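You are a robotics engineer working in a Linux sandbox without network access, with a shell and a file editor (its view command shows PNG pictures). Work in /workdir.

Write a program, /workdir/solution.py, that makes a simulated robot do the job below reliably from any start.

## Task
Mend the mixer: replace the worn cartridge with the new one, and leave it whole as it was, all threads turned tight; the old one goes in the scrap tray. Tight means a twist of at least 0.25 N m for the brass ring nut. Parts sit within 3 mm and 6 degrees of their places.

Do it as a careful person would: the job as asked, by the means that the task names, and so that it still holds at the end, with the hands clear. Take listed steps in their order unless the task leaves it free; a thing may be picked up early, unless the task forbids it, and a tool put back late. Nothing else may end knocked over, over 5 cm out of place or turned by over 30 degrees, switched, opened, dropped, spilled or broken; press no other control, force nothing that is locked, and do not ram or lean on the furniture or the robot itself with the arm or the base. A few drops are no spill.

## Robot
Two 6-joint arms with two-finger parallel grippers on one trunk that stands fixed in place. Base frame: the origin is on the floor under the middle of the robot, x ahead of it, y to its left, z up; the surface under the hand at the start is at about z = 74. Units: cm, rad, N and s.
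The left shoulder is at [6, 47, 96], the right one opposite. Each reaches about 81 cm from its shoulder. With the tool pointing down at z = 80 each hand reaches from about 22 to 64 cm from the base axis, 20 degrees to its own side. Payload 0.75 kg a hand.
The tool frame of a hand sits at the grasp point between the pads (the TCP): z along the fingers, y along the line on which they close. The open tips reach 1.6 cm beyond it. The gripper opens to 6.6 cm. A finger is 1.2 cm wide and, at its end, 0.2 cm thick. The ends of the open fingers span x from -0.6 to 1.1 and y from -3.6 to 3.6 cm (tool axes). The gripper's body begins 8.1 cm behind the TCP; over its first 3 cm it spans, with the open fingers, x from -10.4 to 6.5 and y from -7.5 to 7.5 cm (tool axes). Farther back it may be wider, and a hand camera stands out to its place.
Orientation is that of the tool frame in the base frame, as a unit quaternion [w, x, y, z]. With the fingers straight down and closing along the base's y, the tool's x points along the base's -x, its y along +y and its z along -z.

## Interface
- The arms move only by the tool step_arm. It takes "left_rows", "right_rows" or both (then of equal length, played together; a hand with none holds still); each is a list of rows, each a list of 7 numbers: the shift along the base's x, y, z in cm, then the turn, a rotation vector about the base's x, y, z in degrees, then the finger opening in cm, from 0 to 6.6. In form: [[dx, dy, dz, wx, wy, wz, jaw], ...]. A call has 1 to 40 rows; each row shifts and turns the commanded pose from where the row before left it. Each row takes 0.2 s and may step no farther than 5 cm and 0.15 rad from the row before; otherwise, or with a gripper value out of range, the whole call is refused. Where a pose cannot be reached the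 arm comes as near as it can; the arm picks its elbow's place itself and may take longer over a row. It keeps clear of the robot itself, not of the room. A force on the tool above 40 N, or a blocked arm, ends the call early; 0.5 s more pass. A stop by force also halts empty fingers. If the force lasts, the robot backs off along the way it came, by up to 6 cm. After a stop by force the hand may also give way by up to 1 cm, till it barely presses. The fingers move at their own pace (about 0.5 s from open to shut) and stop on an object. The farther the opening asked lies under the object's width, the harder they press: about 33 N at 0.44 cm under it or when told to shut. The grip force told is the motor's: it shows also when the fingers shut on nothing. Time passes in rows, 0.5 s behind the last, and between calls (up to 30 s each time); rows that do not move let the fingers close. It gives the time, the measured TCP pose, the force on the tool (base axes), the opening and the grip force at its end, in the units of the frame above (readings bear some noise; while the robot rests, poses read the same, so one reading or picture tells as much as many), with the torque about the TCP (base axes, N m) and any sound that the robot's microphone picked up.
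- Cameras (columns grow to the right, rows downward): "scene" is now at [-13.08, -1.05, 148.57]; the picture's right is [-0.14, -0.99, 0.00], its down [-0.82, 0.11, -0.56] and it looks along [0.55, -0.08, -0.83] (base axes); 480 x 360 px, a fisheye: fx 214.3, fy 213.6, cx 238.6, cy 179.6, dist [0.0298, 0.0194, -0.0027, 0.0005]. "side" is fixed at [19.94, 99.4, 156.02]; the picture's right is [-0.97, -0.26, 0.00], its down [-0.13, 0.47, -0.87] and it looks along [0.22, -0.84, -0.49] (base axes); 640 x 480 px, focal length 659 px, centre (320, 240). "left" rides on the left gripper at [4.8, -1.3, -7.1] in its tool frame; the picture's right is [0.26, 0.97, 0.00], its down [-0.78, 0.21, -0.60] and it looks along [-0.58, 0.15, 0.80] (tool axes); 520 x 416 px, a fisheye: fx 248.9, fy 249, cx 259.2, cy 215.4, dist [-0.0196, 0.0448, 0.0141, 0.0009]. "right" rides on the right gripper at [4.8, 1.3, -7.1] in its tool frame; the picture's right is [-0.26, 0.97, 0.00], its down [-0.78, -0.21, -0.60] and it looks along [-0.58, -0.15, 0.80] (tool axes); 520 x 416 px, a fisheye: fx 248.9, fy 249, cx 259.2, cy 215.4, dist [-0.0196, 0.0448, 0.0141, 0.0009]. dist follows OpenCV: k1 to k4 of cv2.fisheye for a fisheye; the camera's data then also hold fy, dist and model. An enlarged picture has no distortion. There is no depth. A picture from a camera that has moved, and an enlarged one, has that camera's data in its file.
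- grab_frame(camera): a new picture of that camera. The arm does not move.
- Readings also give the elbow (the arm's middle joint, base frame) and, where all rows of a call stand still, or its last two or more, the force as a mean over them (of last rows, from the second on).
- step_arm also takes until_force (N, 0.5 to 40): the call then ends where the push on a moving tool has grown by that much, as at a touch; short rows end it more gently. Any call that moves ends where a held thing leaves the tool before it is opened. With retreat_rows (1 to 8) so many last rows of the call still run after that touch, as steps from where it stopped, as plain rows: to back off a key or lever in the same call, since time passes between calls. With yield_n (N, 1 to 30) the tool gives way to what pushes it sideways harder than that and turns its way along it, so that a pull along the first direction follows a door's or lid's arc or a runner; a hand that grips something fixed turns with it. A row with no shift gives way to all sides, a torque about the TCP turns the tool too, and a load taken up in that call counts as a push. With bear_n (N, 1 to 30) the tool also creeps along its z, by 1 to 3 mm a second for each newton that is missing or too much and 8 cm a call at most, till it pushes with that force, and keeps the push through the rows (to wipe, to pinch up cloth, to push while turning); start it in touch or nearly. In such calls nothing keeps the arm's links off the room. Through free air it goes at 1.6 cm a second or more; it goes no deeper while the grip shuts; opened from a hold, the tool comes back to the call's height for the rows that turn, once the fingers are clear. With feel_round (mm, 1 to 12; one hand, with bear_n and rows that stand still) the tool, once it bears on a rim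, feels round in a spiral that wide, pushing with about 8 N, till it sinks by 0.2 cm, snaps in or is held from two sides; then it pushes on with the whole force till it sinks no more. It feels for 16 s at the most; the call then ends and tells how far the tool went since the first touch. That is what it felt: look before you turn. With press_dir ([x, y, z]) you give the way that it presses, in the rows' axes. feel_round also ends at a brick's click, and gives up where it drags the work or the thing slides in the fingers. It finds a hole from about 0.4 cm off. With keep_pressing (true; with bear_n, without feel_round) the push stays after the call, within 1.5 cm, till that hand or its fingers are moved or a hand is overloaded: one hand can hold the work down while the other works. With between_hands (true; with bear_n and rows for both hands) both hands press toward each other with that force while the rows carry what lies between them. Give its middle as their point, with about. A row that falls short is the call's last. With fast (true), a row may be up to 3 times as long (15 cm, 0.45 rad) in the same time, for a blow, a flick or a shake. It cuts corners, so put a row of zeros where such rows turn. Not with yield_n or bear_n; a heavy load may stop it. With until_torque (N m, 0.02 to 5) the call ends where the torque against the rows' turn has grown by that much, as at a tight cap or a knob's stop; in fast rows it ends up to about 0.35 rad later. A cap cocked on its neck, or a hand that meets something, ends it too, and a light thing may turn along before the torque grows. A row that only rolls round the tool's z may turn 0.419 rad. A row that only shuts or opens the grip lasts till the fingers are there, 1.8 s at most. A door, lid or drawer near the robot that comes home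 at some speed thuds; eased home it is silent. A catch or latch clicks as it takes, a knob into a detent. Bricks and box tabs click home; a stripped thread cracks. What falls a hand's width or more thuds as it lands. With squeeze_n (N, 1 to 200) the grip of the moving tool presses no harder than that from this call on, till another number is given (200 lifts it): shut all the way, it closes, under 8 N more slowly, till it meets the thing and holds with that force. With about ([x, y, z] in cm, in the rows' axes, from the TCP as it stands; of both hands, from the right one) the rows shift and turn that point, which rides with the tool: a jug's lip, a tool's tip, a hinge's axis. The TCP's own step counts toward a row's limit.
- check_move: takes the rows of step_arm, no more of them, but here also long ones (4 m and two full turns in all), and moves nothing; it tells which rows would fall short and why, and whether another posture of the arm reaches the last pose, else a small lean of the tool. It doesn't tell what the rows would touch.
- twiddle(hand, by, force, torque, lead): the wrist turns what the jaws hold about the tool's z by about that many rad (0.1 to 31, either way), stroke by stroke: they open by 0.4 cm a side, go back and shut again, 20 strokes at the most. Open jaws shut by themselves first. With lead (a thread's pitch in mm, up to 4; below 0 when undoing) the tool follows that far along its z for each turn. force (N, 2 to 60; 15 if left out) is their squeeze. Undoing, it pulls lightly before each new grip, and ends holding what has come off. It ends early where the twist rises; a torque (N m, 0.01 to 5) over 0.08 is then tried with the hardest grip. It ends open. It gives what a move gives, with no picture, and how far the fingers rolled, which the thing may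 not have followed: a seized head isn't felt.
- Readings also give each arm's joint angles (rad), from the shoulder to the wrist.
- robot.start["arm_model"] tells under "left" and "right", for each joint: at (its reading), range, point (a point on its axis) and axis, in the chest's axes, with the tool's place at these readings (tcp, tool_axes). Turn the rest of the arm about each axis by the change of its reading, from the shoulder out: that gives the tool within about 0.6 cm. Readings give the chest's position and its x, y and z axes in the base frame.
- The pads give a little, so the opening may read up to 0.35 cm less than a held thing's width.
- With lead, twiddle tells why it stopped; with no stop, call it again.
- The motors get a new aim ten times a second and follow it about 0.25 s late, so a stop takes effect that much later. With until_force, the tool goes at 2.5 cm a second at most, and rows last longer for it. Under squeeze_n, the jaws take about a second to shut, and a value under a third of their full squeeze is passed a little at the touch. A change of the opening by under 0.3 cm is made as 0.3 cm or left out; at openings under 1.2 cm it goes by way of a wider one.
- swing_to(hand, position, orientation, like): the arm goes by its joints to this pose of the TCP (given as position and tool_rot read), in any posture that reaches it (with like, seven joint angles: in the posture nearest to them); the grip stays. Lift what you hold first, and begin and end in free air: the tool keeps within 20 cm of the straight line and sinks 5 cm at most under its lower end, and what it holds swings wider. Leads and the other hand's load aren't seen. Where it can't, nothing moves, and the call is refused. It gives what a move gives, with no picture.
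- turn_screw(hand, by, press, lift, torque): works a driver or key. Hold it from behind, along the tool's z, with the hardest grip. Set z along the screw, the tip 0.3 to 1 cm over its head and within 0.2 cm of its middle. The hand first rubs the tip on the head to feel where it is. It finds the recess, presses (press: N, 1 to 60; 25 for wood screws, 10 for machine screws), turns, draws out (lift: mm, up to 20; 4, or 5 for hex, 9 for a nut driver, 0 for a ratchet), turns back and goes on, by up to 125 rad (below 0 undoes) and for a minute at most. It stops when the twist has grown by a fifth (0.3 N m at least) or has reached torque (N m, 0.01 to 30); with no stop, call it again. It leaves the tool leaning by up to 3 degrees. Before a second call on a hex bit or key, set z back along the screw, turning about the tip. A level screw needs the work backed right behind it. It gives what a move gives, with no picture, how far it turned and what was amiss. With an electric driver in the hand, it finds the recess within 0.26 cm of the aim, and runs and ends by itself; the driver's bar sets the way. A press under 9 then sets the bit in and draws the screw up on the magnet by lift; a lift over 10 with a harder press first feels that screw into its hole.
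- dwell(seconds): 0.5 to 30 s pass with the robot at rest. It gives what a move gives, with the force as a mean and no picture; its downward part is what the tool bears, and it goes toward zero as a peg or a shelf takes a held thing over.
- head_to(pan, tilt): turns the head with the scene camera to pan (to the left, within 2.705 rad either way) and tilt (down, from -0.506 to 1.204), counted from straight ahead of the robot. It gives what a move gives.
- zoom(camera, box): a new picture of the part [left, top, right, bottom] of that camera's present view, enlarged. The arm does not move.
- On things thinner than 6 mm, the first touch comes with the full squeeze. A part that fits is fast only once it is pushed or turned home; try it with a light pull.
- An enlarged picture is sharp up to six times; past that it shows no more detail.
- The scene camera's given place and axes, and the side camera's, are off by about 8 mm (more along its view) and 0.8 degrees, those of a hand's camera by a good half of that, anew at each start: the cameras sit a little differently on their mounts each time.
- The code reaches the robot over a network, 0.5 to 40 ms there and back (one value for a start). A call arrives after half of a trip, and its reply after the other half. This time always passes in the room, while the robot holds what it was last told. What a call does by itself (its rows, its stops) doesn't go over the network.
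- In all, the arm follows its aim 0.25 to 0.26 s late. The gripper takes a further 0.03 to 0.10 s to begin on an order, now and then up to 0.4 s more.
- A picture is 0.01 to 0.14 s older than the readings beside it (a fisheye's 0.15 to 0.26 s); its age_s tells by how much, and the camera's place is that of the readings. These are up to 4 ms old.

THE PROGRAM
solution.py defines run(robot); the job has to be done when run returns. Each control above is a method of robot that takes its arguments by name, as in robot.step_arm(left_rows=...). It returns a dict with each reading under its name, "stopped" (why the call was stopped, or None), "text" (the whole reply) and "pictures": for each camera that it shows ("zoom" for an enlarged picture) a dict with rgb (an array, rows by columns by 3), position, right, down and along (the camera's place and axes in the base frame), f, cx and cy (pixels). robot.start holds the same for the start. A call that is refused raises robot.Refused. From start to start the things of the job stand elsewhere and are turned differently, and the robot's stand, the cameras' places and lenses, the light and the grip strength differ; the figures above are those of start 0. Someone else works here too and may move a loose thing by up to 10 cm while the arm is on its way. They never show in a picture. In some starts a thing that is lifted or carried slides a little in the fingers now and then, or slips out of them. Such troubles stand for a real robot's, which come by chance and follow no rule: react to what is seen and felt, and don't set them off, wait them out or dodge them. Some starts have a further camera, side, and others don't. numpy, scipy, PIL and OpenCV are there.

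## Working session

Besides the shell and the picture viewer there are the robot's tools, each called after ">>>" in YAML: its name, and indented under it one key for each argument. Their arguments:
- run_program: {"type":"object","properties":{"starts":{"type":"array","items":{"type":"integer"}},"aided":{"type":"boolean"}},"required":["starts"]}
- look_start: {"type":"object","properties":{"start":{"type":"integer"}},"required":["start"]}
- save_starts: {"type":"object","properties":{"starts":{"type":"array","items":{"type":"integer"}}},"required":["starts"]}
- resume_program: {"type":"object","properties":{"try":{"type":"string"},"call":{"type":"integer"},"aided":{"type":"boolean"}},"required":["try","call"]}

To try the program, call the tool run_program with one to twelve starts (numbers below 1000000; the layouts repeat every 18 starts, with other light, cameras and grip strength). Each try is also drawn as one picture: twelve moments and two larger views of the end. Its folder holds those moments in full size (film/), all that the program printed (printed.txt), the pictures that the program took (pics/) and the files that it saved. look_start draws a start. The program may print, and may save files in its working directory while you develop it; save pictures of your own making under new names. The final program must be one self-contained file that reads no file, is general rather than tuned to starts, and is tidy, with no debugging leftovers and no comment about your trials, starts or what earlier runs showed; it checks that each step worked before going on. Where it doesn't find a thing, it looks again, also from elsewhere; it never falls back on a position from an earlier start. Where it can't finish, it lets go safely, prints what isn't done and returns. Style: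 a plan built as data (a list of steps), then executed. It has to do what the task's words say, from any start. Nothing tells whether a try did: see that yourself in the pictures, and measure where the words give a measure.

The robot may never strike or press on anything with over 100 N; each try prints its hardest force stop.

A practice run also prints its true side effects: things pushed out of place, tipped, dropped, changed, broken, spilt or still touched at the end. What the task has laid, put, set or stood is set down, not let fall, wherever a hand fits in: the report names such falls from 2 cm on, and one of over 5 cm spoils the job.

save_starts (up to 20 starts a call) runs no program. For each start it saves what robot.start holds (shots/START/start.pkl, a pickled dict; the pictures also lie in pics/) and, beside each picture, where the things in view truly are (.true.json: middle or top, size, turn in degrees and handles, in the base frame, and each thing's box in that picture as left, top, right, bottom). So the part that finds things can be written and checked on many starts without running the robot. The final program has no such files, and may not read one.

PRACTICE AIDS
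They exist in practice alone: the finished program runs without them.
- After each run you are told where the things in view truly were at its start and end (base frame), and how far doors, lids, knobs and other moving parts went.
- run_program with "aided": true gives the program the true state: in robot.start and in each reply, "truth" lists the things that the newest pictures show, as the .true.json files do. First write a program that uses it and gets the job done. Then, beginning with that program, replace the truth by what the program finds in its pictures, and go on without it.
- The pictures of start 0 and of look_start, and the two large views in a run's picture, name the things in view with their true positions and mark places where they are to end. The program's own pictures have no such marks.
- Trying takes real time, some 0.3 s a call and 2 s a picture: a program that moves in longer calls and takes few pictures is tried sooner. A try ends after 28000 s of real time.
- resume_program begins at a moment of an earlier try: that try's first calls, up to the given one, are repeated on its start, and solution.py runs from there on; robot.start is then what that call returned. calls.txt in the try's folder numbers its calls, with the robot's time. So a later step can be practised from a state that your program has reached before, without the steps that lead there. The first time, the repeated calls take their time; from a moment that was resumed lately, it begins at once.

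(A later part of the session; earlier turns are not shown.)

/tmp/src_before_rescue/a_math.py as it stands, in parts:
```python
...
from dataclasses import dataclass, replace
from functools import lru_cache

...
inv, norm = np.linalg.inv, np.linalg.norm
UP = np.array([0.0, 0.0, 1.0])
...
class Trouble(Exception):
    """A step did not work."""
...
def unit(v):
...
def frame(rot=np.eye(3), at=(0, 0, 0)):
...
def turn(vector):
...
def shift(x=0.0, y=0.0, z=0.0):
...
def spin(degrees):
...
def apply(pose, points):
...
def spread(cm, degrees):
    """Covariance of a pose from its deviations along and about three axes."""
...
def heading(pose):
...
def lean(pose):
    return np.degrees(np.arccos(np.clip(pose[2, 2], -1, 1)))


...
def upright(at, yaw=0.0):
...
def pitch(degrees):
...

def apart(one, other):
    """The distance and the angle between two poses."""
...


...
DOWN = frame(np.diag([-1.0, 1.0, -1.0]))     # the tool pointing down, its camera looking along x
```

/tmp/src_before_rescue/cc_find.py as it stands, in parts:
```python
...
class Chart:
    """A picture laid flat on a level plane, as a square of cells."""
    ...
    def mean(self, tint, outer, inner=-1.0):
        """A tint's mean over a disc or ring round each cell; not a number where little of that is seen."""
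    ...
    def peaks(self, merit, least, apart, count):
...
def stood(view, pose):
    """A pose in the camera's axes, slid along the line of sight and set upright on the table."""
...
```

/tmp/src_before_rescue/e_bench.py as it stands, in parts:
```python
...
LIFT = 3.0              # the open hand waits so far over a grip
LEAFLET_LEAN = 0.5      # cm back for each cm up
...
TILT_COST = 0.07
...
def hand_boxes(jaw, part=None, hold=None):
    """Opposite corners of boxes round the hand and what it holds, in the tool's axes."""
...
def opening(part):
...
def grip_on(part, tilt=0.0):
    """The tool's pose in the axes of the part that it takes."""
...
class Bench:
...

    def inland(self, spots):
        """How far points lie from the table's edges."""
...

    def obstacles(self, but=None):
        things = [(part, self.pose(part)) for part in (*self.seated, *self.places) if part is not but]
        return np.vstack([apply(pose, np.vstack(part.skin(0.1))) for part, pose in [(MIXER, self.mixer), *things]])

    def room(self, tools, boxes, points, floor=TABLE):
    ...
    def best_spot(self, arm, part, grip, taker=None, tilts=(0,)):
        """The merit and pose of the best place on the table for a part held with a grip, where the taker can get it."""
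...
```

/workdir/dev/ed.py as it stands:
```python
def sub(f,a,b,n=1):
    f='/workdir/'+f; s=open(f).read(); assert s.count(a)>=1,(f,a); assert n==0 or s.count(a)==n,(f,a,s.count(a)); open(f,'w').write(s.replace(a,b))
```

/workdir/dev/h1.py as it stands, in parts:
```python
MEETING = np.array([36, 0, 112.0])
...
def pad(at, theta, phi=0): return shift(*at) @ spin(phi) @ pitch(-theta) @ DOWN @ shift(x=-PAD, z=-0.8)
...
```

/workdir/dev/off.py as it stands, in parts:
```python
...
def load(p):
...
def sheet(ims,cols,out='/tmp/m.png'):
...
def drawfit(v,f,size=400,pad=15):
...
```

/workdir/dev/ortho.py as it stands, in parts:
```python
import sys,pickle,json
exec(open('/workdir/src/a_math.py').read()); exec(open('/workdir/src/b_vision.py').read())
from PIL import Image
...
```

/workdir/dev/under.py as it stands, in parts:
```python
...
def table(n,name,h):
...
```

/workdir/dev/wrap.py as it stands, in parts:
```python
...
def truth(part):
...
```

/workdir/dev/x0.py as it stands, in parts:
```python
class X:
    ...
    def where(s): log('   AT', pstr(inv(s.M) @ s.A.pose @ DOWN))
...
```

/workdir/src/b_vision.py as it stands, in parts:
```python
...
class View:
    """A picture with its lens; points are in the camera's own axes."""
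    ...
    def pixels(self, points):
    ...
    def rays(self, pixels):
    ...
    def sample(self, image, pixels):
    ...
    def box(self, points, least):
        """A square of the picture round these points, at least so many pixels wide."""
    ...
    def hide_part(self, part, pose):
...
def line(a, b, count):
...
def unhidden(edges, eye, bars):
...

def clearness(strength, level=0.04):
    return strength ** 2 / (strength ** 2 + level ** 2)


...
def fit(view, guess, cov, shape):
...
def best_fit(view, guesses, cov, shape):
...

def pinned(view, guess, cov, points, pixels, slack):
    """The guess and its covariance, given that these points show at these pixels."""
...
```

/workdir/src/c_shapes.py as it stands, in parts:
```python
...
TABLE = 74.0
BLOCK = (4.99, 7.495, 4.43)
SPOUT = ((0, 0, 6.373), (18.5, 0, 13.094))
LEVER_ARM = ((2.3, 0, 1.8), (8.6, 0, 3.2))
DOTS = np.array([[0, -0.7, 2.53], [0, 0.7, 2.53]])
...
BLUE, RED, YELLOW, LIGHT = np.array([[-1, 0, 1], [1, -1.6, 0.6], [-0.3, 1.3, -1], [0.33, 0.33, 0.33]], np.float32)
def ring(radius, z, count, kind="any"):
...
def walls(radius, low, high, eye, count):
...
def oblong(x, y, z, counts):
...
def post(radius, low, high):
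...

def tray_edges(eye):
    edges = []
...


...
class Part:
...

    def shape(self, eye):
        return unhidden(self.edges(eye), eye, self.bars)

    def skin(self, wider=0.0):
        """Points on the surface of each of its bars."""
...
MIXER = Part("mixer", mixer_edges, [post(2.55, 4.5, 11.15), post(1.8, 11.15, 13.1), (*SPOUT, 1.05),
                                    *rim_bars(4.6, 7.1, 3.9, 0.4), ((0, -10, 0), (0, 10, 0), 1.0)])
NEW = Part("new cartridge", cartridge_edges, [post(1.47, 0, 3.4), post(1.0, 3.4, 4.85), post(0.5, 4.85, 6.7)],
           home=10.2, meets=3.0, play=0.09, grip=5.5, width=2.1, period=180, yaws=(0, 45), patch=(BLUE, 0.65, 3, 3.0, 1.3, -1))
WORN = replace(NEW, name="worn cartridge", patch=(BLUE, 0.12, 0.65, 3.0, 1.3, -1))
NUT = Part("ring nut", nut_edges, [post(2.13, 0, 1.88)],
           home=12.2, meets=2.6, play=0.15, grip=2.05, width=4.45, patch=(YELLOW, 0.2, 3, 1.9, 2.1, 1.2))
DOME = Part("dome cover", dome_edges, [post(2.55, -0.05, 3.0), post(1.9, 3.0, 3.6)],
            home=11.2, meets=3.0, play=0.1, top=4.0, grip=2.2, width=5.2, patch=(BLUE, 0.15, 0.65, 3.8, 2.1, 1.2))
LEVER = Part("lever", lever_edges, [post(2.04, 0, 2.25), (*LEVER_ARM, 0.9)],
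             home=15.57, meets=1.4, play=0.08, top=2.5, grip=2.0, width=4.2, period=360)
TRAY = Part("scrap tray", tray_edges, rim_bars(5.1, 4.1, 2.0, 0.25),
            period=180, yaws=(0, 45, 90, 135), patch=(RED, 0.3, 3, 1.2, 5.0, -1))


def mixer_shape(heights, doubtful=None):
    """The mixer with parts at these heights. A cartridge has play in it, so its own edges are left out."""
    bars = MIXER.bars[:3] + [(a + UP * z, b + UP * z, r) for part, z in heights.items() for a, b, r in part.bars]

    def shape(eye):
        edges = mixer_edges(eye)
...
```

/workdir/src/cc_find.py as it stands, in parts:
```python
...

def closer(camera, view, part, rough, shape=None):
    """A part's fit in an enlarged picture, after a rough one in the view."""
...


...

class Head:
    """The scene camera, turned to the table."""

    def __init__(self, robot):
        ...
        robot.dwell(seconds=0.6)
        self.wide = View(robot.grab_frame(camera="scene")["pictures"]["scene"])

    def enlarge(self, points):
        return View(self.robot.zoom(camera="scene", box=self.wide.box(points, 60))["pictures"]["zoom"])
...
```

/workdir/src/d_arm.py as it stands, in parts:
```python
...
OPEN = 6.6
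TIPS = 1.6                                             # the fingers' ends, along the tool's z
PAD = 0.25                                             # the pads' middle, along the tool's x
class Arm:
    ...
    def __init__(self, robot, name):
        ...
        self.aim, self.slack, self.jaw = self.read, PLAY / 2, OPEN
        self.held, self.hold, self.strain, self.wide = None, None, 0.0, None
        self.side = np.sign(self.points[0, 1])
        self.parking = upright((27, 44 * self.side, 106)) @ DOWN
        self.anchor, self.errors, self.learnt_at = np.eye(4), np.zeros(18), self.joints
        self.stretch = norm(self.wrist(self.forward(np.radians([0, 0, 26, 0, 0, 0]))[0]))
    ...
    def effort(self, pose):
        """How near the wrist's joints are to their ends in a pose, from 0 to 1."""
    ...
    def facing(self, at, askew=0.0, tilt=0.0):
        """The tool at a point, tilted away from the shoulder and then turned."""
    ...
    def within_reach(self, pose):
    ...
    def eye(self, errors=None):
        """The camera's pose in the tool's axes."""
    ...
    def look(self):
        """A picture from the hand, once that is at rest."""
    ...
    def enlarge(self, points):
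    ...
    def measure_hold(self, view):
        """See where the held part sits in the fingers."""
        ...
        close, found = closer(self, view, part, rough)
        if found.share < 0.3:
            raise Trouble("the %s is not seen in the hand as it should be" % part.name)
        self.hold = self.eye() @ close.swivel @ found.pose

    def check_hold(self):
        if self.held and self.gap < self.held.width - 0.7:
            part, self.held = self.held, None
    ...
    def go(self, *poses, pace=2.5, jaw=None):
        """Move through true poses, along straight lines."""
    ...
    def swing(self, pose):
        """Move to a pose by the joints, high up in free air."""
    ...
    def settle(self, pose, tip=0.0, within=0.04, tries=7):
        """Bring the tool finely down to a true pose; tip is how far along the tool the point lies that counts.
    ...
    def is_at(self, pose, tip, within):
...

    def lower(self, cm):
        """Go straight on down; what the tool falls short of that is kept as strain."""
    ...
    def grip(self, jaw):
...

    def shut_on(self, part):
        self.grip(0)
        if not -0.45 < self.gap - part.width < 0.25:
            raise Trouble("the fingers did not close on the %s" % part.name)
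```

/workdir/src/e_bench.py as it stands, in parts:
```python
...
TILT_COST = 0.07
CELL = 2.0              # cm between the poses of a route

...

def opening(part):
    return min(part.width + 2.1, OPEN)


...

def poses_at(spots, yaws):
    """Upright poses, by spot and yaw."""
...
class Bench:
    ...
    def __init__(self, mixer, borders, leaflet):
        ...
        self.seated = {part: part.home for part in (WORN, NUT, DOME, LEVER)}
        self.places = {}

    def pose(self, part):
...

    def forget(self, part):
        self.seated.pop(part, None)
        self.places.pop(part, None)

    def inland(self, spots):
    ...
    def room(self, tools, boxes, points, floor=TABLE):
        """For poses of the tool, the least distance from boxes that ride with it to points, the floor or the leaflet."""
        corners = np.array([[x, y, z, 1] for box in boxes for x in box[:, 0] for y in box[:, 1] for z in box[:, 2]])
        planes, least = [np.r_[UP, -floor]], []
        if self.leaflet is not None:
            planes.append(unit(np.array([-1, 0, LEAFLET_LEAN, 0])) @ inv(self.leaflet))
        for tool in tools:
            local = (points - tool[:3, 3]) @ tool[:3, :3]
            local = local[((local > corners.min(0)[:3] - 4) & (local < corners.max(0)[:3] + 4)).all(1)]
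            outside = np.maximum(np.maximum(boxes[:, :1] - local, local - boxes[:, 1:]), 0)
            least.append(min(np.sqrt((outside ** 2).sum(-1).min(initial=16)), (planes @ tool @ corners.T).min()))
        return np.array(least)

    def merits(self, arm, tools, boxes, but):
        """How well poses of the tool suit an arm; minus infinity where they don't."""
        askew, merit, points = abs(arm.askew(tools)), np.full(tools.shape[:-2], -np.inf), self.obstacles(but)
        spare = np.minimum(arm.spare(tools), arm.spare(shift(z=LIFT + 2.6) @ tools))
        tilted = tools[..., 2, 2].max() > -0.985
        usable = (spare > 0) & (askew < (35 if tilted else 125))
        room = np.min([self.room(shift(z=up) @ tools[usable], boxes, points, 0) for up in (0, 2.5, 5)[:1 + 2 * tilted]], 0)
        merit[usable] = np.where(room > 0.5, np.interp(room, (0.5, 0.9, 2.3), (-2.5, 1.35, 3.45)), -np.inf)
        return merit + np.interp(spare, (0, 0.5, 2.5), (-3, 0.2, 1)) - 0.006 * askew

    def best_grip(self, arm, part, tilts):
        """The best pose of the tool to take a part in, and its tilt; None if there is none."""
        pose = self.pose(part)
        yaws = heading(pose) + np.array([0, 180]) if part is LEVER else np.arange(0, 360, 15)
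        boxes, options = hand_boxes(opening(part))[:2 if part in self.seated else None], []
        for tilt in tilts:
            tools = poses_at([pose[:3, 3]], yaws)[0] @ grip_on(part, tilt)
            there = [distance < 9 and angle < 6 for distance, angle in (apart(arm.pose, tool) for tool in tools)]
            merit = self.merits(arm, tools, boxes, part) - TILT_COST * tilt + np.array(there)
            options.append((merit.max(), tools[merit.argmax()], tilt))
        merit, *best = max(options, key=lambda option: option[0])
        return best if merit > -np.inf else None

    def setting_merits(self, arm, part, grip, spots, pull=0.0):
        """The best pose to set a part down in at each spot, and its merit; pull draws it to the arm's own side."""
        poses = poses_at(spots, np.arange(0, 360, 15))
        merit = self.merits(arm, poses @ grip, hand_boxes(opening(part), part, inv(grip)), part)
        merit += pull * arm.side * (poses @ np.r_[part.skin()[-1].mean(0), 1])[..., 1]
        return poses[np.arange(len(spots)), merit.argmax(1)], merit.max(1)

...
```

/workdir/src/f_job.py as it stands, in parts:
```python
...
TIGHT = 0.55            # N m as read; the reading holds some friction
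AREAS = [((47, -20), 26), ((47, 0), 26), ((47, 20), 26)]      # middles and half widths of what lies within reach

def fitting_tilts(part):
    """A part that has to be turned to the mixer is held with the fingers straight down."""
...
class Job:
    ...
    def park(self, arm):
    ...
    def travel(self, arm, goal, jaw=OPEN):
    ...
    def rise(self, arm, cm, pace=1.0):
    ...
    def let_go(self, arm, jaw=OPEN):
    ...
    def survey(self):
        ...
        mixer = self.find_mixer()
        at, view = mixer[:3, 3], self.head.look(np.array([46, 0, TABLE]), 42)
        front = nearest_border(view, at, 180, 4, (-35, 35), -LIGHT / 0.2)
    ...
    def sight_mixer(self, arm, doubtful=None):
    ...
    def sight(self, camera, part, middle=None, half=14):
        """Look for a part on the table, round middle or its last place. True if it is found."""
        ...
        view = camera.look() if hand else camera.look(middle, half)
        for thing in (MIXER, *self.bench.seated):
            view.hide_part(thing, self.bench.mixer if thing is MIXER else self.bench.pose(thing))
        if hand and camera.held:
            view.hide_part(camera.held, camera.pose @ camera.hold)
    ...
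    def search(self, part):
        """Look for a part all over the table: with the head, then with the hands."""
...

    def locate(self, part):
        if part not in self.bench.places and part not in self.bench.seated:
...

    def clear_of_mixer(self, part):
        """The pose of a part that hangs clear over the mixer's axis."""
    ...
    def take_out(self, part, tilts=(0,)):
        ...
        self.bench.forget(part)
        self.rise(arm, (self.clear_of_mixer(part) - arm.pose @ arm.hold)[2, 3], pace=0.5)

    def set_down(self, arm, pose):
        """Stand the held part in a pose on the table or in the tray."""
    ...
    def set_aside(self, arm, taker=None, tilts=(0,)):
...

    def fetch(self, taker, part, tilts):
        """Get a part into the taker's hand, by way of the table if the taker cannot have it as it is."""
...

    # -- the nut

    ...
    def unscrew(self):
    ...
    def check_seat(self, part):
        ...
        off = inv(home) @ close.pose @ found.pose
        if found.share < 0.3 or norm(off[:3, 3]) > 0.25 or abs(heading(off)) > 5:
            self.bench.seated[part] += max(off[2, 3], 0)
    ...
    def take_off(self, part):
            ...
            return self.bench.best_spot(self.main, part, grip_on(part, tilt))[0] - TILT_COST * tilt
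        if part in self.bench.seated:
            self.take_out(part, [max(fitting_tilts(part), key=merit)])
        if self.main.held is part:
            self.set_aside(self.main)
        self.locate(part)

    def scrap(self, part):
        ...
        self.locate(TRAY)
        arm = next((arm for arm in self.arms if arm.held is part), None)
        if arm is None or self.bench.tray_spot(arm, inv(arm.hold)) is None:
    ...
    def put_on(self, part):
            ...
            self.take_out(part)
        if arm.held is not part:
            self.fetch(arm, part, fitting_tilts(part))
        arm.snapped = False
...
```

```bash
cd /workdir; cat > /tmp/t.py <<'E'
exec(open('dev/off.py').read())
out={'new cartridge':[],'worn cartridge':[]}
for r in sorted(glob.glob('runs/038_start*')+glob.glob('runs/039_start*')):
    got=set()
    for f in sorted(glob.glob(r+'/v*.pkl'),key=lambda s:int(s.split('/v')[1][:-4])):
        dd=pickle.load(open(f,'rb'))
        if dd['dist'] is None and dd['asked'] and 'swivel' in dd and dd['asked'][0][0] in out and dd['asked'][0][0] not in got:
            w,_,_,p=dd['asked'][0]; got.add(w); v=load(f)
            px=v.pixels(apply(p,[[0,0,z] for z in (1,1.8,2.6,3.4,4.2)])); out[w].append(np.median(v.sample(v.log,px[None])[0]@BLUE))
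for k in out: print(k,np.sort(out[k]))
v=load('runs/040_start126/v75.pkl'); print(v.rgb.shape, load('runs/040_start126/v85.pkl').rgb.shape)
E
python3 /tmp/t.py
```

```text
new cartridge [0.55 0.61 0.64 0.64 0.65 0.65 0.65 0.66 0.66 0.68 0.7  0.7  0.72 0.72 0.76 0.79]
worn cartridge [-0.27 -0.27 -0.26 -0.25 -0.23 -0.23 -0.22 -0.22 -0.22 -0.21 -0.18 -0.18 -0.16 -0.11 -0.1  -0.02]
(480, 480, 3) (520, 520, 3)
```

```bash
cd /workdir; cat > /tmp/e.py <<'E'
exec(open('dev/ed.py').read())
# --- math
sub('src/a_math.py','''def apart(''','''def bank(degrees):
    return frame(turn([np.radians(degrees), 0, 0]))


def apart(''')
sub('src/a_math.py','''    return np.degrees(np.arccos(np.clip(pose[2, 2], -1, 1)))''','''    return np.degrees(np.arccos(np.clip(pose[..., 2, 2], -1, 1)))''')
sub('src/a_math.py','from functools import lru_cache','from functools import lru_cache, partial')
# --- vision
sub('src/b_vision.py','''def pinned(''','''class EdgeMaps:
    """For eight directions, where a picture has an edge that runs across them; for matching outlines roughly."""

    def __init__(self, view, slack, reach):
        slopes = np.stack(np.gradient(cv2.GaussianBlur(view.log, (0, 0), 1.0), axis=(1, 0)), -1)
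        whole, self.view, self.reach, self.maps = norm(slopes, axis=(2, 3)) + 1e-9, view, reach, []
        for angle in np.arange(8) * np.pi / 8:
            across = norm(slopes @ [np.cos(angle), np.sin(angle)], axis=-1)
            clear = (clearness(across, 0.035) * (across / whole) ** 8 * ~view.hidden).astype(np.float32)
            clear = cv2.GaussianBlur(cv2.dilate(clear, np.ones((slack, slack))), (0, 0), slack / 3)
            self.maps.append(np.pad(clear, reach))

    def match(self, pose, shape):
        """How well a shape's outline matches when slid across the picture, and its pose where it does best."""
        view, size = self.view, 2 * self.reach + 1
        points, directions = (np.vstack([edge[k] for edge in shape(inv(pose)[:3, 3])]) for k in (0, 1))
        pixels = view.pixels(apply(pose, points))
        along = view.pixels(apply(pose, points + 0.01 * directions)) - pixels
        ways = np.round(np.arctan2(along[:, 0], -along[:, 1]) * 8 / np.pi).astype(int) % 8
        total = np.zeros((size, size), np.float32)
        for (x, y), way in zip(np.clip(pixels.round(), 0, view.size - 1).astype(int), ways):
            total += self.maps[way][y:y + size, x:x + size]
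        slide = np.array(np.unravel_index(total.argmax(), total.shape))[::-1] - self.reach
        ray = view.rays(view.pixels(pose[:3, 3]) + slide)
        return total.max() / len(points), frame(pose[:3, :3], ray * pose[2, 3] / ray[2])


def pinned(''')
# --- shapes
sub('src/c_shapes.py','LEVER_ARM = ((2.3, 0, 1.8), (8.6, 0, 3.2))','LEVER_ARM = np.array([[2.3, 0, 2.03], [8.58, 0, 3.3]])')
sub('src/c_shapes.py','''def tray_edges(eye):''','''def cup_edges(radius, height, rings, eye):
    """A cup's wall, and the rings in it that show from below; the first of them is its mouth."""
    edges = walls(radius, 0.2, height, eye, 6)
    for inner, z in rings if eye[2] < 0 else ():
        points, directions, kind = ring(inner, z, 36)
        seen = norm((points + (eye - points) * z / (z - eye[2]))[:, :2], axis=1) < rings[0][0] + 0.01
        edges.append((points[seen], directions[seen], kind))
    return edges


def arm_edges(eye):
    """The lever's flat arm, and the square hole under its hub."""
    (a, b), edges = LEVER_ARM, []
    along, wide = unit(b - a), np.array([0, 1.0, 0])
    thick, side, end = np.cross(along, wide), unit(np.cross(along, eye - a)), unit(np.cross(wide, eye - b))
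    for out in (side, -side):
        off = 0.53 * np.sign(out @ wide) * wide + 0.11 * np.sign(out @ thick) * thick + 0.24 * out
        edges.append((*line(a + off, b + off - 0.3 * along, 20), "any"))
    end *= np.sign(end @ along)
    tip = b + 0.11 * np.sign(end @ thick) * thick + 0.24 * (end - along)
    edges.append((*line(tip - 0.5 * wide, tip + 0.5 * wide, 5), "any"))
    return unhidden(edges, eye, [post(2.04, 0, 2.25)]) + (oblong(0.48, 0.48, 0, (4, 4)) if eye[2] < 0 else [])


def tray_edges(eye):''')
sub('src/c_shapes.py','''
    def shape(self, eye):
        return unhidden(self.edges(eye), eye, self.bars)
''','''    lies: tuple = ()        # the ways it may lie after a fall: degrees about its x, then about y
    pinches: tuple = ()     # where to pick it up then, leaving its grip free: the pads' pose, and its width there
    more: object = None     # further edges that help to tell how it lies

    def shape(self, eye):
        return unhidden(self.edges(eye), eye, self.bars)

    def any_way(self, eye):
        return self.shape(eye) + (self.more(eye) if self.more else [])

    def laid(self, lie):
        """Its pose when it lies in this way on a spot."""
        pose = pitch(lie[1]) @ bank(lie[0]) @ shift(z=-self.bars[0][1][2] / 2)
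        return shift(z=-apply(pose, self.skin(0.05)[0])[:, 2].min()) @ pose
''')
s=open('src/c_shapes.py').read()
a=s.index('NEW = Part('); b=s.index('TRAY = Part(')
s=s[:a]+'''NEW = Part("new cartridge", cartridge_edges, [post(1.47, 0, 3.4), post(1.0, 3.4, 4.85), post(0.5, 4.85, 6.7)],
           home=10.2, meets=3.0, play=0.09, grip=5.5, width=2.1, period=180, yaws=(0, 45),
           patch=(BLUE, 0.65, 3, 3.0, 1.3, -1), lies=((0, 0), (90, 0)), pinches=((shift(z=1.3), 3.0),))
WORN = replace(NEW, name="worn cartridge", patch=(BLUE, 0.12, 0.65, 3.0, 1.3, -1))
CUP_LIES = ((0, 0), (0, 16), (90, 0), (180, 0))
NUT = Part("ring nut", nut_edges, [post(2.13, 0, 1.88)],
           home=12.2, meets=2.6, play=0.15, grip=2.05, width=4.45,
           patch=(YELLOW, 0.2, 3, 1.9, 2.1, 1.2), lies=CUP_LIES, pinches=((shift(z=0.8), 4.45),),
           more=partial(cup_edges, 2.2, 1.8, ((1.99, 0), (1.11, 1.7), (1.21, 1.6))))
DOME = Part("dome cover", dome_edges, [post(2.55, -0.05, 3.0), post(1.9, 3.0, 3.6)],
            home=11.2, meets=3.0, play=0.1, top=4.0, grip=2.2, width=5.2,
            patch=(BLUE, 0.15, 0.65, 3.8, 2.1, 1.2), lies=CUP_LIES, pinches=((shift(z=1.5), 5.2),),
            more=partial(cup_edges, 2.6, 3.0, ((2.46, 0), (2.35, 0.08), (2.33, 3.08), (1.14, 3.87))))
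LEVER = Part("lever", lever_edges, [post(2.04, 0, 2.25), (*LEVER_ARM, 0.8)],
             home=15.57, meets=1.4, play=0.08, top=2.5, grip=2.0, width=4.2, period=360,
             lies=((0, 0), (0, 187), (90, 9), (-90, 9)), more=arm_edges,
             pinches=((shift(4.2, 0, 2.15), 1.55), (shift(4.6, 0, 2.5) @ pitch(-11.4) @ bank(90), 0.7)))
'''+s[b:]
open('src/c_shapes.py','w').write(s)
# --- find
sub('src/cc_find.py','''def closer(''','''def any_lie(view, part, at, levels):
    """The best fit of a part that lies any way near a point, at one of these heights above the table."""
    scale, fits = view.focal[0] / norm(view.pose[:3, 3] - at), []
    maps, cov = EdgeMaps(view, int(0.3 * scale), int(1.7 * scale)), spread(0.35, (6, 6, 12 if part.period else 0.1))
    for level, lie in ((level, lie) for level in levels for lie in part.lies):
        yaws = range(0, 360, 10 if lie[0] == 90 or part is LEVER else 45 if lie[1] or part.period else 360)
        spots = [(at[0] + x, at[1] + y, TABLE + level) for x in (-3, 0, 3) for y in (-3, 0, 3) if level < 8 or x == y == 0]
        laid = part.laid(lie)
        rough = [maps.match(inv(view.pose) @ upright(spot, yaw) @ laid, part.any_way) for spot in spots for yaw in yaws]
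        fits += [fit(view, pose, cov, part.any_way) for _, pose in sorted(rough, key=lambda one: -one[0])[:4]]
    return max(fits, key=lambda one: one.score - 0.3 * one.count - 50 * (one.count < 30))


def right_colour(view, found, part):
    """Tells the two cartridges apart."""
    pixels = view.pixels(apply(found.pose, np.outer(np.linspace(1, 4.2, 5), UP)))
    return part not in (NEW, WORN) or (np.median(view.sample(view.log, pixels[None]) @ BLUE) > 0.27) == (part is NEW)


def closer(''')
sub('src/cc_find.py','''        self.wide = View(robot.grab_frame(camera="scene")["pictures"]["scene"])
''','''        self.wide = View(robot.grab_frame(camera="scene")["pictures"]["scene"])
        self.first = self.look(*WORKPLACE)
''')
sub('src/cc_find.py','''class Head:''','''WORKPLACE = np.array([46, 0, TABLE]), 42       # the middle and half width of the table's near part


class Head:''')
s=open('src/cc_find.py').read()
s=s.rstrip('\n')+'''

    def changes(self, view):
        """The points at which a new view of the workplace differs from the first one; the plainest first."""
        before, now = (Chart(one, WORKPLACE[0] + 1.5 * UP, WORKPLACE[1], 0.3) for one in (self.first, view))
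        now.log = np.minimum(abs(now.log - before.log), 0.5)
        return [at for _, at in now.peaks(now.mean(LIGHT, 1.5), 0.07, 5, 12)]
'''
open('src/cc_find.py','w').write(s)
# --- arm
sub('src/d_arm.py','''        self.held, self.hold, self.strain, self.wide = None, None, 0.0, None
''','''        self.held, self.hold, self.width, self.strain, self.wide = None, None, 0.0, 0.0, None
''')
sub('src/d_arm.py','''        if self.held and self.gap < self.held.width - 0.7:''','''        if self.held and self.gap < max(self.width - 0.7, 0.4 * self.width):''')
sub('src/d_arm.py','''    def shut_on(self, part):
        self.grip(0)
        if not -0.45 < self.gap - part.width < 0.25:
''','''    def shut_on(self, part, width):
        self.grip(0)
        self.width = width
        if not -0.45 < self.gap - width < 0.25:
''')
sub('src/d_arm.py','''    def check_hold(self):''','''    def has(self, part):
        """True if the hand holds this part from its top."""
        return self.held is part and lean(inv(self.hold) @ DOWN) < 40

    def check_hold(self):''')
# --- bench
sub('src/e_bench.py','''def opening(part):
    return min(part.width + 2.1, OPEN)
''','''def opening(width):
    return min(width + 2.1, OPEN)
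''')
sub('src/e_bench.py','''def poses_at(''','''def grips_on(part, tilt):
    """The same from all sides that suit the part."""
    return np.array([spin(yaw) @ grip_on(part, tilt) for yaw in range(0, 360, 180 if part is LEVER else 15)])


def pinches_on(part):
    """The tool's poses in the axes of a fallen part that it may pick up, each with the part's width there."""
    ways = [(grip, part.width) for tilt in (-20, -10, 0, 10, 20, 28) for grip in grips_on(part, tilt)]
    for pads, width in part.pinches:
        for tilt in range(-90, 270, 15):
            tools = [pads @ spin(yaw) @ pitch(-tilt) @ DOWN @ shift(x=-PAD, z=-0.8)
                     for yaw in range(0, 360, 180 if part is LEVER else 10)]
            ways += [(tool, width) for tool in tools if tool[2, 2] > -0.25]
    return ways


def gaps(tools, boxes, points):
    """For poses of the tool, the least distance from boxes that ride with it to points; 4 cm at most."""
    least = []
    for tool in tools:
        local = (points - tool[:3, 3]) @ tool[:3, :3]
        local = local[((local > boxes.min((0, 1)) - 4) & (local < boxes.max((0, 1)) + 4)).all(1)]
        outside = np.maximum(np.maximum(boxes[:, :1] - local, local - boxes[:, 1:]), 0)
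        least.append(np.sqrt((outside ** 2).sum(-1).min(initial=16)))
    return np.array(least)


def second_grip(part, first, width, tilt):
    """The grip on a part that keeps farthest from a hand that holds it with the first one, and how far."""
    steps = np.stack(np.meshgrid(*[np.linspace(0, 1, 7)] * 3), -1).reshape(-1, 3)
    hand = apply(first, np.vstack([low + steps * (high - low) for low, high in hand_boxes(width)]))
    grips = grips_on(part, tilt)
    room = np.min([gaps(grips, hand_boxes(jaw), hand) for jaw in (part.width, opening(part.width))], axis=0)
    return grips[room.argmax()], room.max()


def poses_at(''')
s=open('src/e_bench.py').read()
a=s.index('        corners = np.array([[x, y, z, 1]'); b=s.index('    def setting_merits')
s=s[:a]+'''        corners = np.array([[x, y, z, 1] for box in boxes for x in box[:, 0] for y in box[:, 1] for z in box[:, 2]])
        planes = [np.r_[UP, -floor]]
        if self.leaflet is not None:
            planes.append(unit(np.array([-1, 0, LEAFLET_LEAN, 0])) @ inv(self.leaflet))
        return np.minimum(gaps(tools, boxes, points), [(planes @ tool @ corners.T).min() for tool in tools])

    def merits(self, arm, tools, boxes, but, turned=(10, 125)):
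        """How well poses of the tool suit an arm; minus infinity where they don't.

        A hand that leans by less than the first of turned may be askew by the second.
        """
        askew, leans, points = abs(arm.askew(tools)), lean(tools @ DOWN), self.obstacles(but)
        spare = np.minimum(arm.spare(tools), arm.spare(shift(z=LIFT + 2.6) @ tools))
        usable = (spare > 0) & (askew < np.where(leans < turned[0], turned[1], 35)) & (leans < 36)
        heights = (0, 2.5, 5) if leans.max() > 10 else (0,)
        room = np.min([self.room(shift(z=up) @ tools[usable], boxes, points, 0) for up in heights], 0)
        merit = np.full(usable.shape, -np.inf)
        merit[usable] = np.where(room > 0.5, np.interp(room, (0.5, 0.9, 2.3), (-2.5, 1.35, 3.45)), -np.inf)
        return merit + np.interp(spare, (0, 0.5, 2.5), (-3, 0.2, 1)) - 0.006 * askew

    def best_grip(self, arm, part, tilts):
        """The best pose of the tool to take a part in, and the part's width there; None if there is none."""
        if part in self.fallen:
            return self.best_pinch(arm, part)
        pose, options = self.pose(part), []
        pose = pose if part is LEVER else upright(pose[:3, 3])
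        boxes = hand_boxes(opening(part.width))[:2 if part in self.seated else None]
        for tilt in tilts:
            tools = pose @ grips_on(part, tilt)
            options += zip(self.merits(arm, tools, boxes, part) - TILT_COST * tilt + arm.is_near(tools), tools)
        merit, tool = max(options, key=lambda option: option[0])
        return (tool, part.width) if merit > -np.inf else None

    def best_pinch(self, arm, part):
        """The same for a fallen part: from its top, or else so that the other hand can take it from there."""
        pose, ways, options = self.pose(part), pinches_on(part), []
        for width in {width for _, width in ways}:
            tools = pose @ np.array([grip for grip, wide in ways if wide == width])
            boxes = hand_boxes(width + 1.2)[:2 if self.on_axis(pose) else None]
            merit = self.merits(arm, tools, boxes, part, (24, 160)) + arm.is_near(tools)
            merit -= TILT_COST * lean(tools @ DOWN) + 10 * abs(tools[:, 2, 1])
            options += [(one, tool, width) for one, tool in zip(merit, tools) if one > -np.inf]
        for _, tool, width in sorted(options, key=lambda option: -option[0]):
            if lean(inv(pose) @ tool @ DOWN) < 40 or second_grip(part, inv(pose) @ tool, width, 0)[1] > HANDS_APART:
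                return tool, width
        return None

'''+s[b:]
open('src/e_bench.py','w').write(s)
sub('src/e_bench.py','''CELL = 2.0 ''','''HANDS_APART = 0.9       # cm between two hands that hold one part
CELL = 2.0 ''')
sub('src/e_bench.py','''        self.places = {}
''','''        self.places, self.last, self.fallen = {}, {}, set()
''')
sub('src/e_bench.py','''    def forget(self, part):
        self.seated.pop(part, None)
        self.places.pop(part, None)
''','''    def knows(self, part):
        return part in self.seated or part in self.places

    def forget(self, part):
        if self.knows(part):
            self.last[part] = self.pose(part)
        self.seated.pop(part, None)
        self.places.pop(part, None)
        self.fallen.discard(part)

    def on_axis(self, pose):
        """True if a pose is up on the mixer."""
        at = (inv(self.mixer) @ pose)[:3, 3]
        return norm(at[:2]) < 4 and at[2] > 8

    def hide_from(self, view, but):
        view.hide_part(MIXER, self.mixer)
        for part in (*self.seated, *self.places):
            if part is not but and (part in self.seated or but is None):
                view.hide_part(part, self.pose(part))
''')
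sub('src/e_bench.py','opening(part), part','opening(part.width), part')
sub('src/d_arm.py','''    def lower(self, cm):''','''    def is_near(self, tools):
        return np.array([distance < 9 and angle < 6 for distance, angle in map(partial(apart, self.pose), tools)])

    def lower(self, cm):''')
E
python3 /tmp/e.py; grep -n "opening(\|shut_on(" src/*.py
```

```text
src/d_arm.py:376:    def shut_on(self, part, width):
src/e_bench.py:23:def opening(width):
src/e_bench.py:64:    room = np.min([gaps(grips, hand_boxes(jaw), hand) for jaw in (part.width, opening(part.width))], axis=0)
src/e_bench.py:143:        boxes = hand_boxes(opening(part.width))[:2 if part in self.seated else None]
src/e_bench.py:167:        merit = self.merits(arm, poses @ grip, hand_boxes(opening(part.width), part, inv(grip)), part)
src/f_job.py:160:                jaw = OPEN if part in self.bench.seated else opening(part)
src/f_job.py:169:        arm.shut_on(part)
src/f_job.py:204:        self.let_go(arm, opening(part))
src/f_job.py:235:        self.main.shut_on(NUT)
```

```bash
cd /workdir; cat > /tmp/e.py <<'E'
exec(open('dev/ed.py').read())
s=open('src/e_bench.py').read()
a=s.index('    def hide_from('); b=s.index('    def inland(')
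s=s[:a]+'''    def jaw(self, part, width):
        """How far the fingers open to take a part."""
        if self.on_axis(self.pose(part)):
            return OPEN
        return opening(width - 0.7 * (part in self.fallen))

    def things(self, but=None):
        return [(MIXER, self.mixer)] + [(part, self.pose(part)) for part in (*self.seated, *self.places) if part is not but]

    def hide_others(self, view, part):
        for thing, pose in self.things(part):
            view.hide_part(thing, pose)

'''+s[b:]
open('src/e_bench.py','w').write(s)
sub('src/e_bench.py','''        things = [(part, self.pose(part)) for part in (*self.seated, *self.places) if part is not but]
        return np.vstack([apply(pose, np.vstack(part.skin(0.1))) for part, pose in [(MIXER, self.mixer), *things]])
''','''        return np.vstack([apply(pose, np.vstack(part.skin(0.1))) for part, pose in self.things(but)])
''')
sub('src/e_bench.py','hand_boxes(width + 1.2)','hand_boxes(self.jaw(part, width))')
F='src/f_job.py'
sub(F,'''self.head.look(np.array([46, 0, TABLE]), 42)''','self.head.first')
sub(F,'''        for thing in (MIXER, *self.bench.seated):
            view.hide_part(thing, self.bench.mixer if thing is MIXER else self.bench.pose(thing))
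''','''        self.bench.hide_others(view, part)
''')
sub(F,'''            if found.share < 0.3:
                continue
''','''            if found.share < CLEAR or not right_colour(close, found, part):
                continue
''')
sub(F,'found.share < 0.3 or norm','found.share < CLEAR or norm')
sub('src/d_arm.py','if found.share < 0.3:','if found.share < CLEAR:')
sub('src/b_vision.py','''def clearness(''','''CLEAR = 0.28        # a thing is there if this share of its outline lies on edges


def clearness(''')
s=open(F).read()
a=s.index('    def locate(self'); b=s.index('    def clear_of_mixer')
s=s[:a]+'''    def sight_fallen(self, arm, part):
        """Look anew at a fallen part. True if it is still there."""
        view, pose = arm.look(), self.bench.places[part]
        rough = fit(view, inv(view.pose) @ pose, spread(0.45, (4, 4, 6 if part.period else 0.1)), part.any_way)
        close, found = closer(arm, view, part, rough, part.any_way)
        if found.share > CLEAR:
            self.bench.places[part] = close.pose @ found.pose
        return found.share > CLEAR

    def look_over(self, part, at):
        """Look from above for a part that lies any way near a point. True if it is found."""
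        bench, above = self.bench, np.array([*at[:2], TABLE + 24])
        arm = max(self.arms, key=lambda arm: min(arm.spare(arm.facing(above)), 0))
        if arm.spare(arm.facing(above)) < -22:
            return False
        self.travel(arm, arm.within_reach(arm.facing(above)))
        arm.look()
        view = arm.enlarge(at + 9 * np.array([[1, 0, 0], [-1, 0, 0], [0, 1, 0], [0, -1, 0]]))
        if bench.on_axis(upright(at)):
            levels = part.home + np.array([0.2, 1.2, 2.4, 4.0])
        else:
            bench.hide_others(view, part)
            levels = [0, BLOCK[2]][:1 + (norm((at - bench.mixer[:3, 3])[:2]) < 14)]
        rough = any_lie(view, part, at, levels)
        if rough.share < 0.33 or not right_colour(view, rough, part):
            return False
        close, found = closer(arm, view, part, rough, part.any_way)
        if found.share < 0.33:
            return False
        pose = close.pose @ found.pose
        if lean(pose) < 8 and pose[2, 3] < TABLE + 1.5:
            bench.places[part] = stood(close, found.pose)
        else:
            bench.places[part] = pose
            bench.fallen.add(part)
        return True

    def search_fallen(self, part):
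        """Look for a part that may have fallen: where it was, wherever the table has changed, and on the mixer."""
        bench = self.bench
        bench.forget(part)
        for arm in self.arms:
            self.park(arm)
        self.robot.dwell(seconds=2)
        view, last = self.head.look(*WORKPLACE), bench.last[part][:3, 3]
        bench.hide_others(view, part)
        points = [at for at in self.head.changes(view) if bench.inland(at) > -2][:6]
        points.insert(2, bench.mixer[:3, 3] + UP * (part.home + 2))
        if not any(self.look_over(part, at) for at in points + [last] * (last[2] < TABLE + 8)):
            raise Trouble("the %s is not seen" % part.name)

    def locate(self, part):
        if self.bench.knows(part) or any(arm.held is part for arm in self.arms):
            return
        if part.lies and part in self.bench.last:
            self.search_fallen(part)
        else:
            self.search(part)

    # -- taking and setting down

    def sight_again(self, arm, part):
        if part in self.bench.seated:
            self.sight_mixer(arm)
        elif part in self.bench.fallen:
            return self.sight_fallen(arm, part) or self.search_fallen(part)
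        else:
            return self.sight(arm, part) or self.search(part)
        return True

    def reach_for(self, arm, part, tilts=(0,)):
        """Bring the open fingers round a part, wherever it is. Gives its width between them."""
        seen = False
        for _ in range(7):
            grip = self.bench.best_grip(arm, part, tilts)
            if grip is None:
                raise Trouble("the %s hand cannot get at the %s" % (arm.name, part.name))
            (tool, width), fallen = grip, part in self.bench.fallen
            ready = shift(z=LIFT + fallen) @ tool
            if seen and arm.is_at(ready, 0, 0.25 if fallen else 0.15):
                (arm.sink if fallen else arm.lower_to)(tool)
                return width
            distance, angle = apart(arm.pose, ready)
            if seen and distance < 5 and angle < 10:
                arm.settle(ready, within=0.08)
            else:
                self.travel(arm, arm.within_reach(shift(z=2.6) @ ready), self.bench.jaw(part, width))
            seen = self.sight_again(arm, part)
        raise Trouble("the hand does not come to rest over the %s" % part.name)

    def pick_up(self, arm, part, tilts=(0,)):
        """Take a part and lift it straight up: off the table, or clear of the mixer."""
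        arm.shut_on(part, self.reach_for(arm, part, tilts))
        pose = self.bench.pose(part)
        arm.held, arm.hold = part, inv(arm.pose) @ pose
        self.bench.forget(part)
        if self.bench.on_axis(pose):
            self.rise(arm, max((self.clear_of_mixer() - pose)[2, 3], 2), pace=0.5)
        else:
            self.rise(arm, 3.5)
            if arm.has(part):
                arm.measure_hold(arm.look())

'''+s[b:]
a=s.index('    def clear_of_mixer'); b=s.index('    def set_down')
s=s[:a]+'''    def clear_of_mixer(self):
        """The pose of a part that hangs clear over the mixer's axis."""
        top = max([MIXER.bars[1][1][2]] + [z + part.skin()[-1][:, 2].max() for part, z in self.bench.seated.items()])
        return self.bench.mixer @ shift(z=top + 2)

    def take_out(self, part, tilts=(0,)):
        if part is NUT:
            self.unscrew()
        self.pick_up(self.main, part, tilts)

'''+s[b:]
a=s.index('    def fetch(self'); b=s.index('    # -- the nut')
s=s[:a]+'''    def relay_tilts(self, arm, part, taker, tilts):
        """The tilts with which an arm can stand a part where the taker can get it."""
        return (tilt for tilt in TILTS if self.bench.best_spot(arm, part, grip_on(part, tilt), taker, tilts)[0] > -np.inf)

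    def fetch(self, taker, part, tilts):
        """Get a part into the taker's hand, by way of the table if the taker cannot have it as it is."""
        self.locate(part)
        if part in self.bench.fallen:
            arm = next((arm for arm in self.arms if self.bench.best_pinch(arm, part)), taker)
            self.pick_up(arm, part)
        for arm in self.arms:
            if arm.held is part:
                self.set_aside(arm if arm.has(part) else self.hand_over(arm, taker, tilts), taker, tilts)
        if self.bench.best_grip(taker, part, tilts) is None:
            for tilt, arm in ((tilt, arm) for tilt in TILTS for arm in self.arms):
                if (self.bench.best_grip(arm, part, [tilt]) is not None
                        and self.bench.best_spot(arm, part, grip_on(part, tilt), taker, tilts)[0] > -np.inf):
                    self.pick_up(arm, part, [tilt])
                    self.set_aside(arm, taker, tilts)
                    break
        self.pick_up(taker, part, tilts)

    # -- righting a fallen part

    def hand_over(self, giver, taker, tilts):
        """Pass a part that is held from its side or foot to the other hand, which takes it from its top."""
        part, other = giver.held, self.arms[giver is self.arms[0]]
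        tilt = next(self.relay_tilts(other, part, taker, tilts), 0)
        own = inv(giver.hold)
        grip = second_grip(part, own, giver.width, tilt)[0]
        across = Rotation.align_vectors([[0, other.side, 0]], [own[:3, 2] - grip[:3, 2]])[0].as_matrix()
        meeting = min((shift(*MEETING) @ pitch(degrees) @ frame(across) for degrees in range(0, 360, 20)),
                      key=lambda pose: max(giver.effort(pose @ own), other.effort(pose @ grip)))
        self.travel(giver, giver.waiting)
        other.grip(opening(part.width))
        try:
            giver.swing(meeting @ own)
            other.swing(meeting @ grip @ shift(z=-9))
            hold = self.close_in(other, part, giver.pose @ giver.hold, grip)
            other.shut_on(part, part.width)
            giver.grip(opening(giver.width))
            other.held, other.hold = part, hold
        finally:
            self.separate(giver, other)
        return other

    def close_in(self, arm, part, pose, grip):
        """Bring the open fingers round a part that the other hand holds out. Gives the part's pose in the tool's axes."""
        cov = spread(0.7, (5, 5, 12 if part.period else 0.1))
        for back in (5, 2.5, 2.5, 2.5):
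            view = arm.look()
            rough = best_fit(view, [inv(view.pose) @ pose @ spin(yaw) for yaw in part.yaws], cov, part.any_way)
            close, found = closer(arm, view, part, rough, part.any_way)
            if found.share < CLEAR:
                raise Trouble("the %s hand does not see the %s in the other one" % (arm.name, part.name))
            seen = close.pose @ found.pose
            grip = grip if part is LEVER else spin(heading(inv(seen) @ pose)) @ grip
            pose, cov = seen, spread(0.3, (2, 2, 5 if part.period else 0.1))
            if norm((inv(pose @ grip) @ arm.pose)[:3, 3] + 2.5 * UP) < 0.3:
                break
            arm.go(pose @ grip @ shift(z=-back), pace=1)
        arm.go(pose @ grip, pace=1)
        return inv(arm.pose) @ pose

    def separate(self, *arms):
        """Take the hands apart, the empty one first, and point them down again."""
        for arm in sorted(arms, key=lambda arm: arm.held is not None):
            if not arm.held:
                arm.grip(max(arm.jaw, opening(arm.gap)))
                arm.go(arm.pose @ shift(z=-7 * (arm.pose[1, 3] * arm.side < 6)), pace=1.5)
            arm.swing(arm.waiting if arm.held else arm.parking)

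'''+s[b:]
open(F,'w').write(s)
sub(F,'self.let_go(arm, opening(part))','self.let_go(arm, opening(part.width))')
sub(F,'self.main.shut_on(NUT)','self.main.shut_on(NUT, NUT.width)')
sub(F,'self.clear_of_mixer(part)','self.clear_of_mixer()')
sub(F,'''AREAS = [''','''MEETING = (37, 0, 110)  # where one hand passes a part to the other
AREAS = [''')
sub('src/d_arm.py','''        self.anchor, self.errors,''','''        self.waiting = upright((36, 14 * self.side, 106), -45 * self.side) @ DOWN
        self.anchor, self.errors,''')
sub(F,'''        if part in self.bench.seated:
            self.take_out(part, [max(fitting_tilts(part), key=merit)])
        if self.main.held is part:
            self.set_aside(self.main)
        self.locate(part)
''','''        if part in self.bench.seated:
            self.take_out(part, [max(fitting_tilts(part), key=merit)])
        if not self.main.has(part):
            self.fetch(self.main, part, fitting_tilts(part))
        self.set_aside(self.main)
''')
sub(F,'arm for arm in self.arms if arm.held is part), None)','arm for arm in self.arms if arm.has(part)), None)')
sub(F,'        if arm.held is not part:\n','        if not arm.has(part):\n')
E
python3 /tmp/e.py; ./build.sh; grep -n "def search" -A18 src/f_job.py | sed -n 1,22p
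```

```text
125:    def search(self, part):
126-        """Look for a part all over the table: with the head, then with the hands."""
127-        self.bench.forget(part)
128-        for arm in self.arms:
129-            self.park(arm)
130-        if any(self.sight(self.head, part, np.array([*middle, TABLE]), half) for middle, half in AREAS):
131-            return
132-        for arm in self.arms:
133-            for far, side in ((35, 0), (50, 0), (50, -12), (35, 14)):
134-                at = np.array([far, side * arm.side, TABLE])
135-                self.travel(arm, arm.within_reach(arm.facing(at + 26 * UP)))
136-                if self.sight(arm, part, at, 22):
137-                    return
138-        raise Trouble("the %s is not seen" % part.name)
139-
140-    def sight_fallen(self, arm, part):
141-        """Look anew at a fallen part. True if it is still there."""
142-        view, pose = arm.look(), self.bench.places[part]
143-        rough = fit(view, inv(view.pose) @ pose, spread(0.45, (4, 4, 6 if part.period else 0.1)), part.any_way)
--
177:    def search_fallen(self, part):
178-        """Look for a part that may have fallen: where it was, wherever the table has changed, and on the mixer."""
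```

```bash
cd /workdir; cat > /tmp/e.py <<'E'
exec(open('dev/ed.py').read())
F='src/f_job.py'
sub(F,'''        arm.shut_on(part, self.reach_for(arm, part, tilts))
        pose = self.bench.pose(part)
        arm.held, arm.hold = part, inv(arm.pose) @ pose
        self.bench.forget(part)
''','''        width = self.reach_for(arm, part, tilts)
        pose = self.bench.pose(part)
        self.bench.forget(part)
        arm.shut_on(part, width)
        arm.held, arm.hold = part, inv(arm.pose) @ pose
''')
sub(F,'''                arm.grip(max(arm.jaw, opening(arm.gap)))
''','''                arm.grip(arm.jaw or opening(arm.gap))
''')
sub('src/e_bench.py','''        pose, ways, options = self.pose(part), pinches_on(part), []
        for width in {width for _, width in ways}:
            tools = pose @ np.array([grip for grip, wide in ways if wide == width])
            boxes = hand_boxes(self.jaw(part, width))[:2 if self.on_axis(pose) else None]
''','''        pose, ways, options = self.pose(part), pinches_on(part), []
        ground = apply(pose, part.skin(0.1)[0])[:, 2].min()
        for width in {width for _, width in ways}:
            jaw, tools = self.jaw(part, width), pose @ np.array([grip for grip, wide in ways if wide == width])
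            tips = np.array([[x, y, TIPS, 1] for x in (-0.1, 0.86) for y in (-jaw / 2, jaw / 2)])
            tools = tools[(tools @ tips.T)[:, 2].min(1) > ground - 0.25]
            boxes = hand_boxes(jaw)[:2 if self.on_axis(pose) else None]
''')
sub('src/e_bench.py','leans.max() > 10','leans.max(initial=0) > 10')
E
python3 /tmp/e.py; cat > dev/lie.py <<'E'
exec(open('/workdir/dev/off.py').read())
import os
TRUE={NEW:'new cartridge',WORN:'worn cartridge',NUT:'brass ring nut',DOME:'dome cover',LEVER:'mixer lever'}
def test(path,part,levels,off=(2,-1.5,0)):
    v=load(path); t=v.truth[TRUE[part]]; at=np.array(t['centre'])+off; t0=time.time()
    f=any_lie(v,part,at,levels); p=v.pose@f.pose
    print(path[5:],part.name[:5],f'{time.time()-t0:.0f}s n{f.count} sh{f.share:.2f} lean {lean(p):.0f} (true {t["tilt"]})',p[:3,3],t['centre'],right_colour(v,f,part))
    return drawfit(v,f,250,40)
E
cat > /tmp/t.py <<'E'
exec(open('dev/lie.py').read())
ims=[test('runs/040_start126/v80.pkl',LEVER,[0,4.43],(-2,1,0)),test('runs/040_start132/v272.pkl',WORN,[0,4.43]),test('runs/040_start126/v310.pkl',WORN,[0]),
 test('runs/041_start143/v114.pkl',LEVER,[0],(3,1,0)),test('runs/041_start143/v202.pkl',DOME,[0,4.43]),test('runs/041_start143/v347.pkl',NUT,[0,4.43]),
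 test('runs/040_start138/v89.pkl',DOME,DOME.home+np.array([.2,1.2,2.4,4]),(0,0,0))]
sheet(ims,7)
E
ls runs/040_start126/v3[01]*.pkl runs/040_start138/v[89]?.pkl | tr '\n' ' ' | sed 's#runs/040_start##g'; python3 /tmp/t.py
```

```text
126/v301.pkl 126/v302.pkl 126/v303.pkl 126/v304.pkl 126/v305.pkl 126/v309.pkl 126/v31.pkl 126/v310.pkl 126/v314.pkl 126/v315.pkl 138/v80.pkl 138/v81.pkl 138/v82.pkl 138/v83.pkl 138/v84.pkl 138/v88.pkl 138/v89.pkl 138/v92.pkl 138/v93.pkl 138/v97.pkl 040_start126/v80.pkl lever 19s n133 sh0.65 lean 175 (true 173) [ 53.82 -13.53  76.5 ] [58.5, -10.9, 75.3] True
040_start132/v272.pkl worn  17s n199 sh0.30 lean 90 (true 90) [ 36.91 -16.35  75.61] [39.7, -14.3, 75.5] True
040_start126/v310.pkl worn  8s n220 sh0.32 lean 85 (true 90) [30.92 -7.94 74.66] [34.0, -4.7, 75.9] True
041_start143/v114.pkl lever 9s n136 sh0.74 lean 172 (true 173) [41.66 37.14 76.56] [37.3, 38.1, 75.3] True
041_start143/v202.pkl dome  7s n135 sh0.52 lean 180 (true 180) [36.38 30.13 77.79] [35.5, 30.4, 76.0] True
041_start143/v347.pkl ring  6s n204 sh0.51 lean 180 (true 180) [39.91 18.43 76.15] [39.1, 18.7, 75.0] True
040_start138/v89.pkl dome  5s n122 sh0.72 lean 20 (true 20) [ 42.4  -22.4   87.58] [41.3, -22.1, 89.4] True
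```

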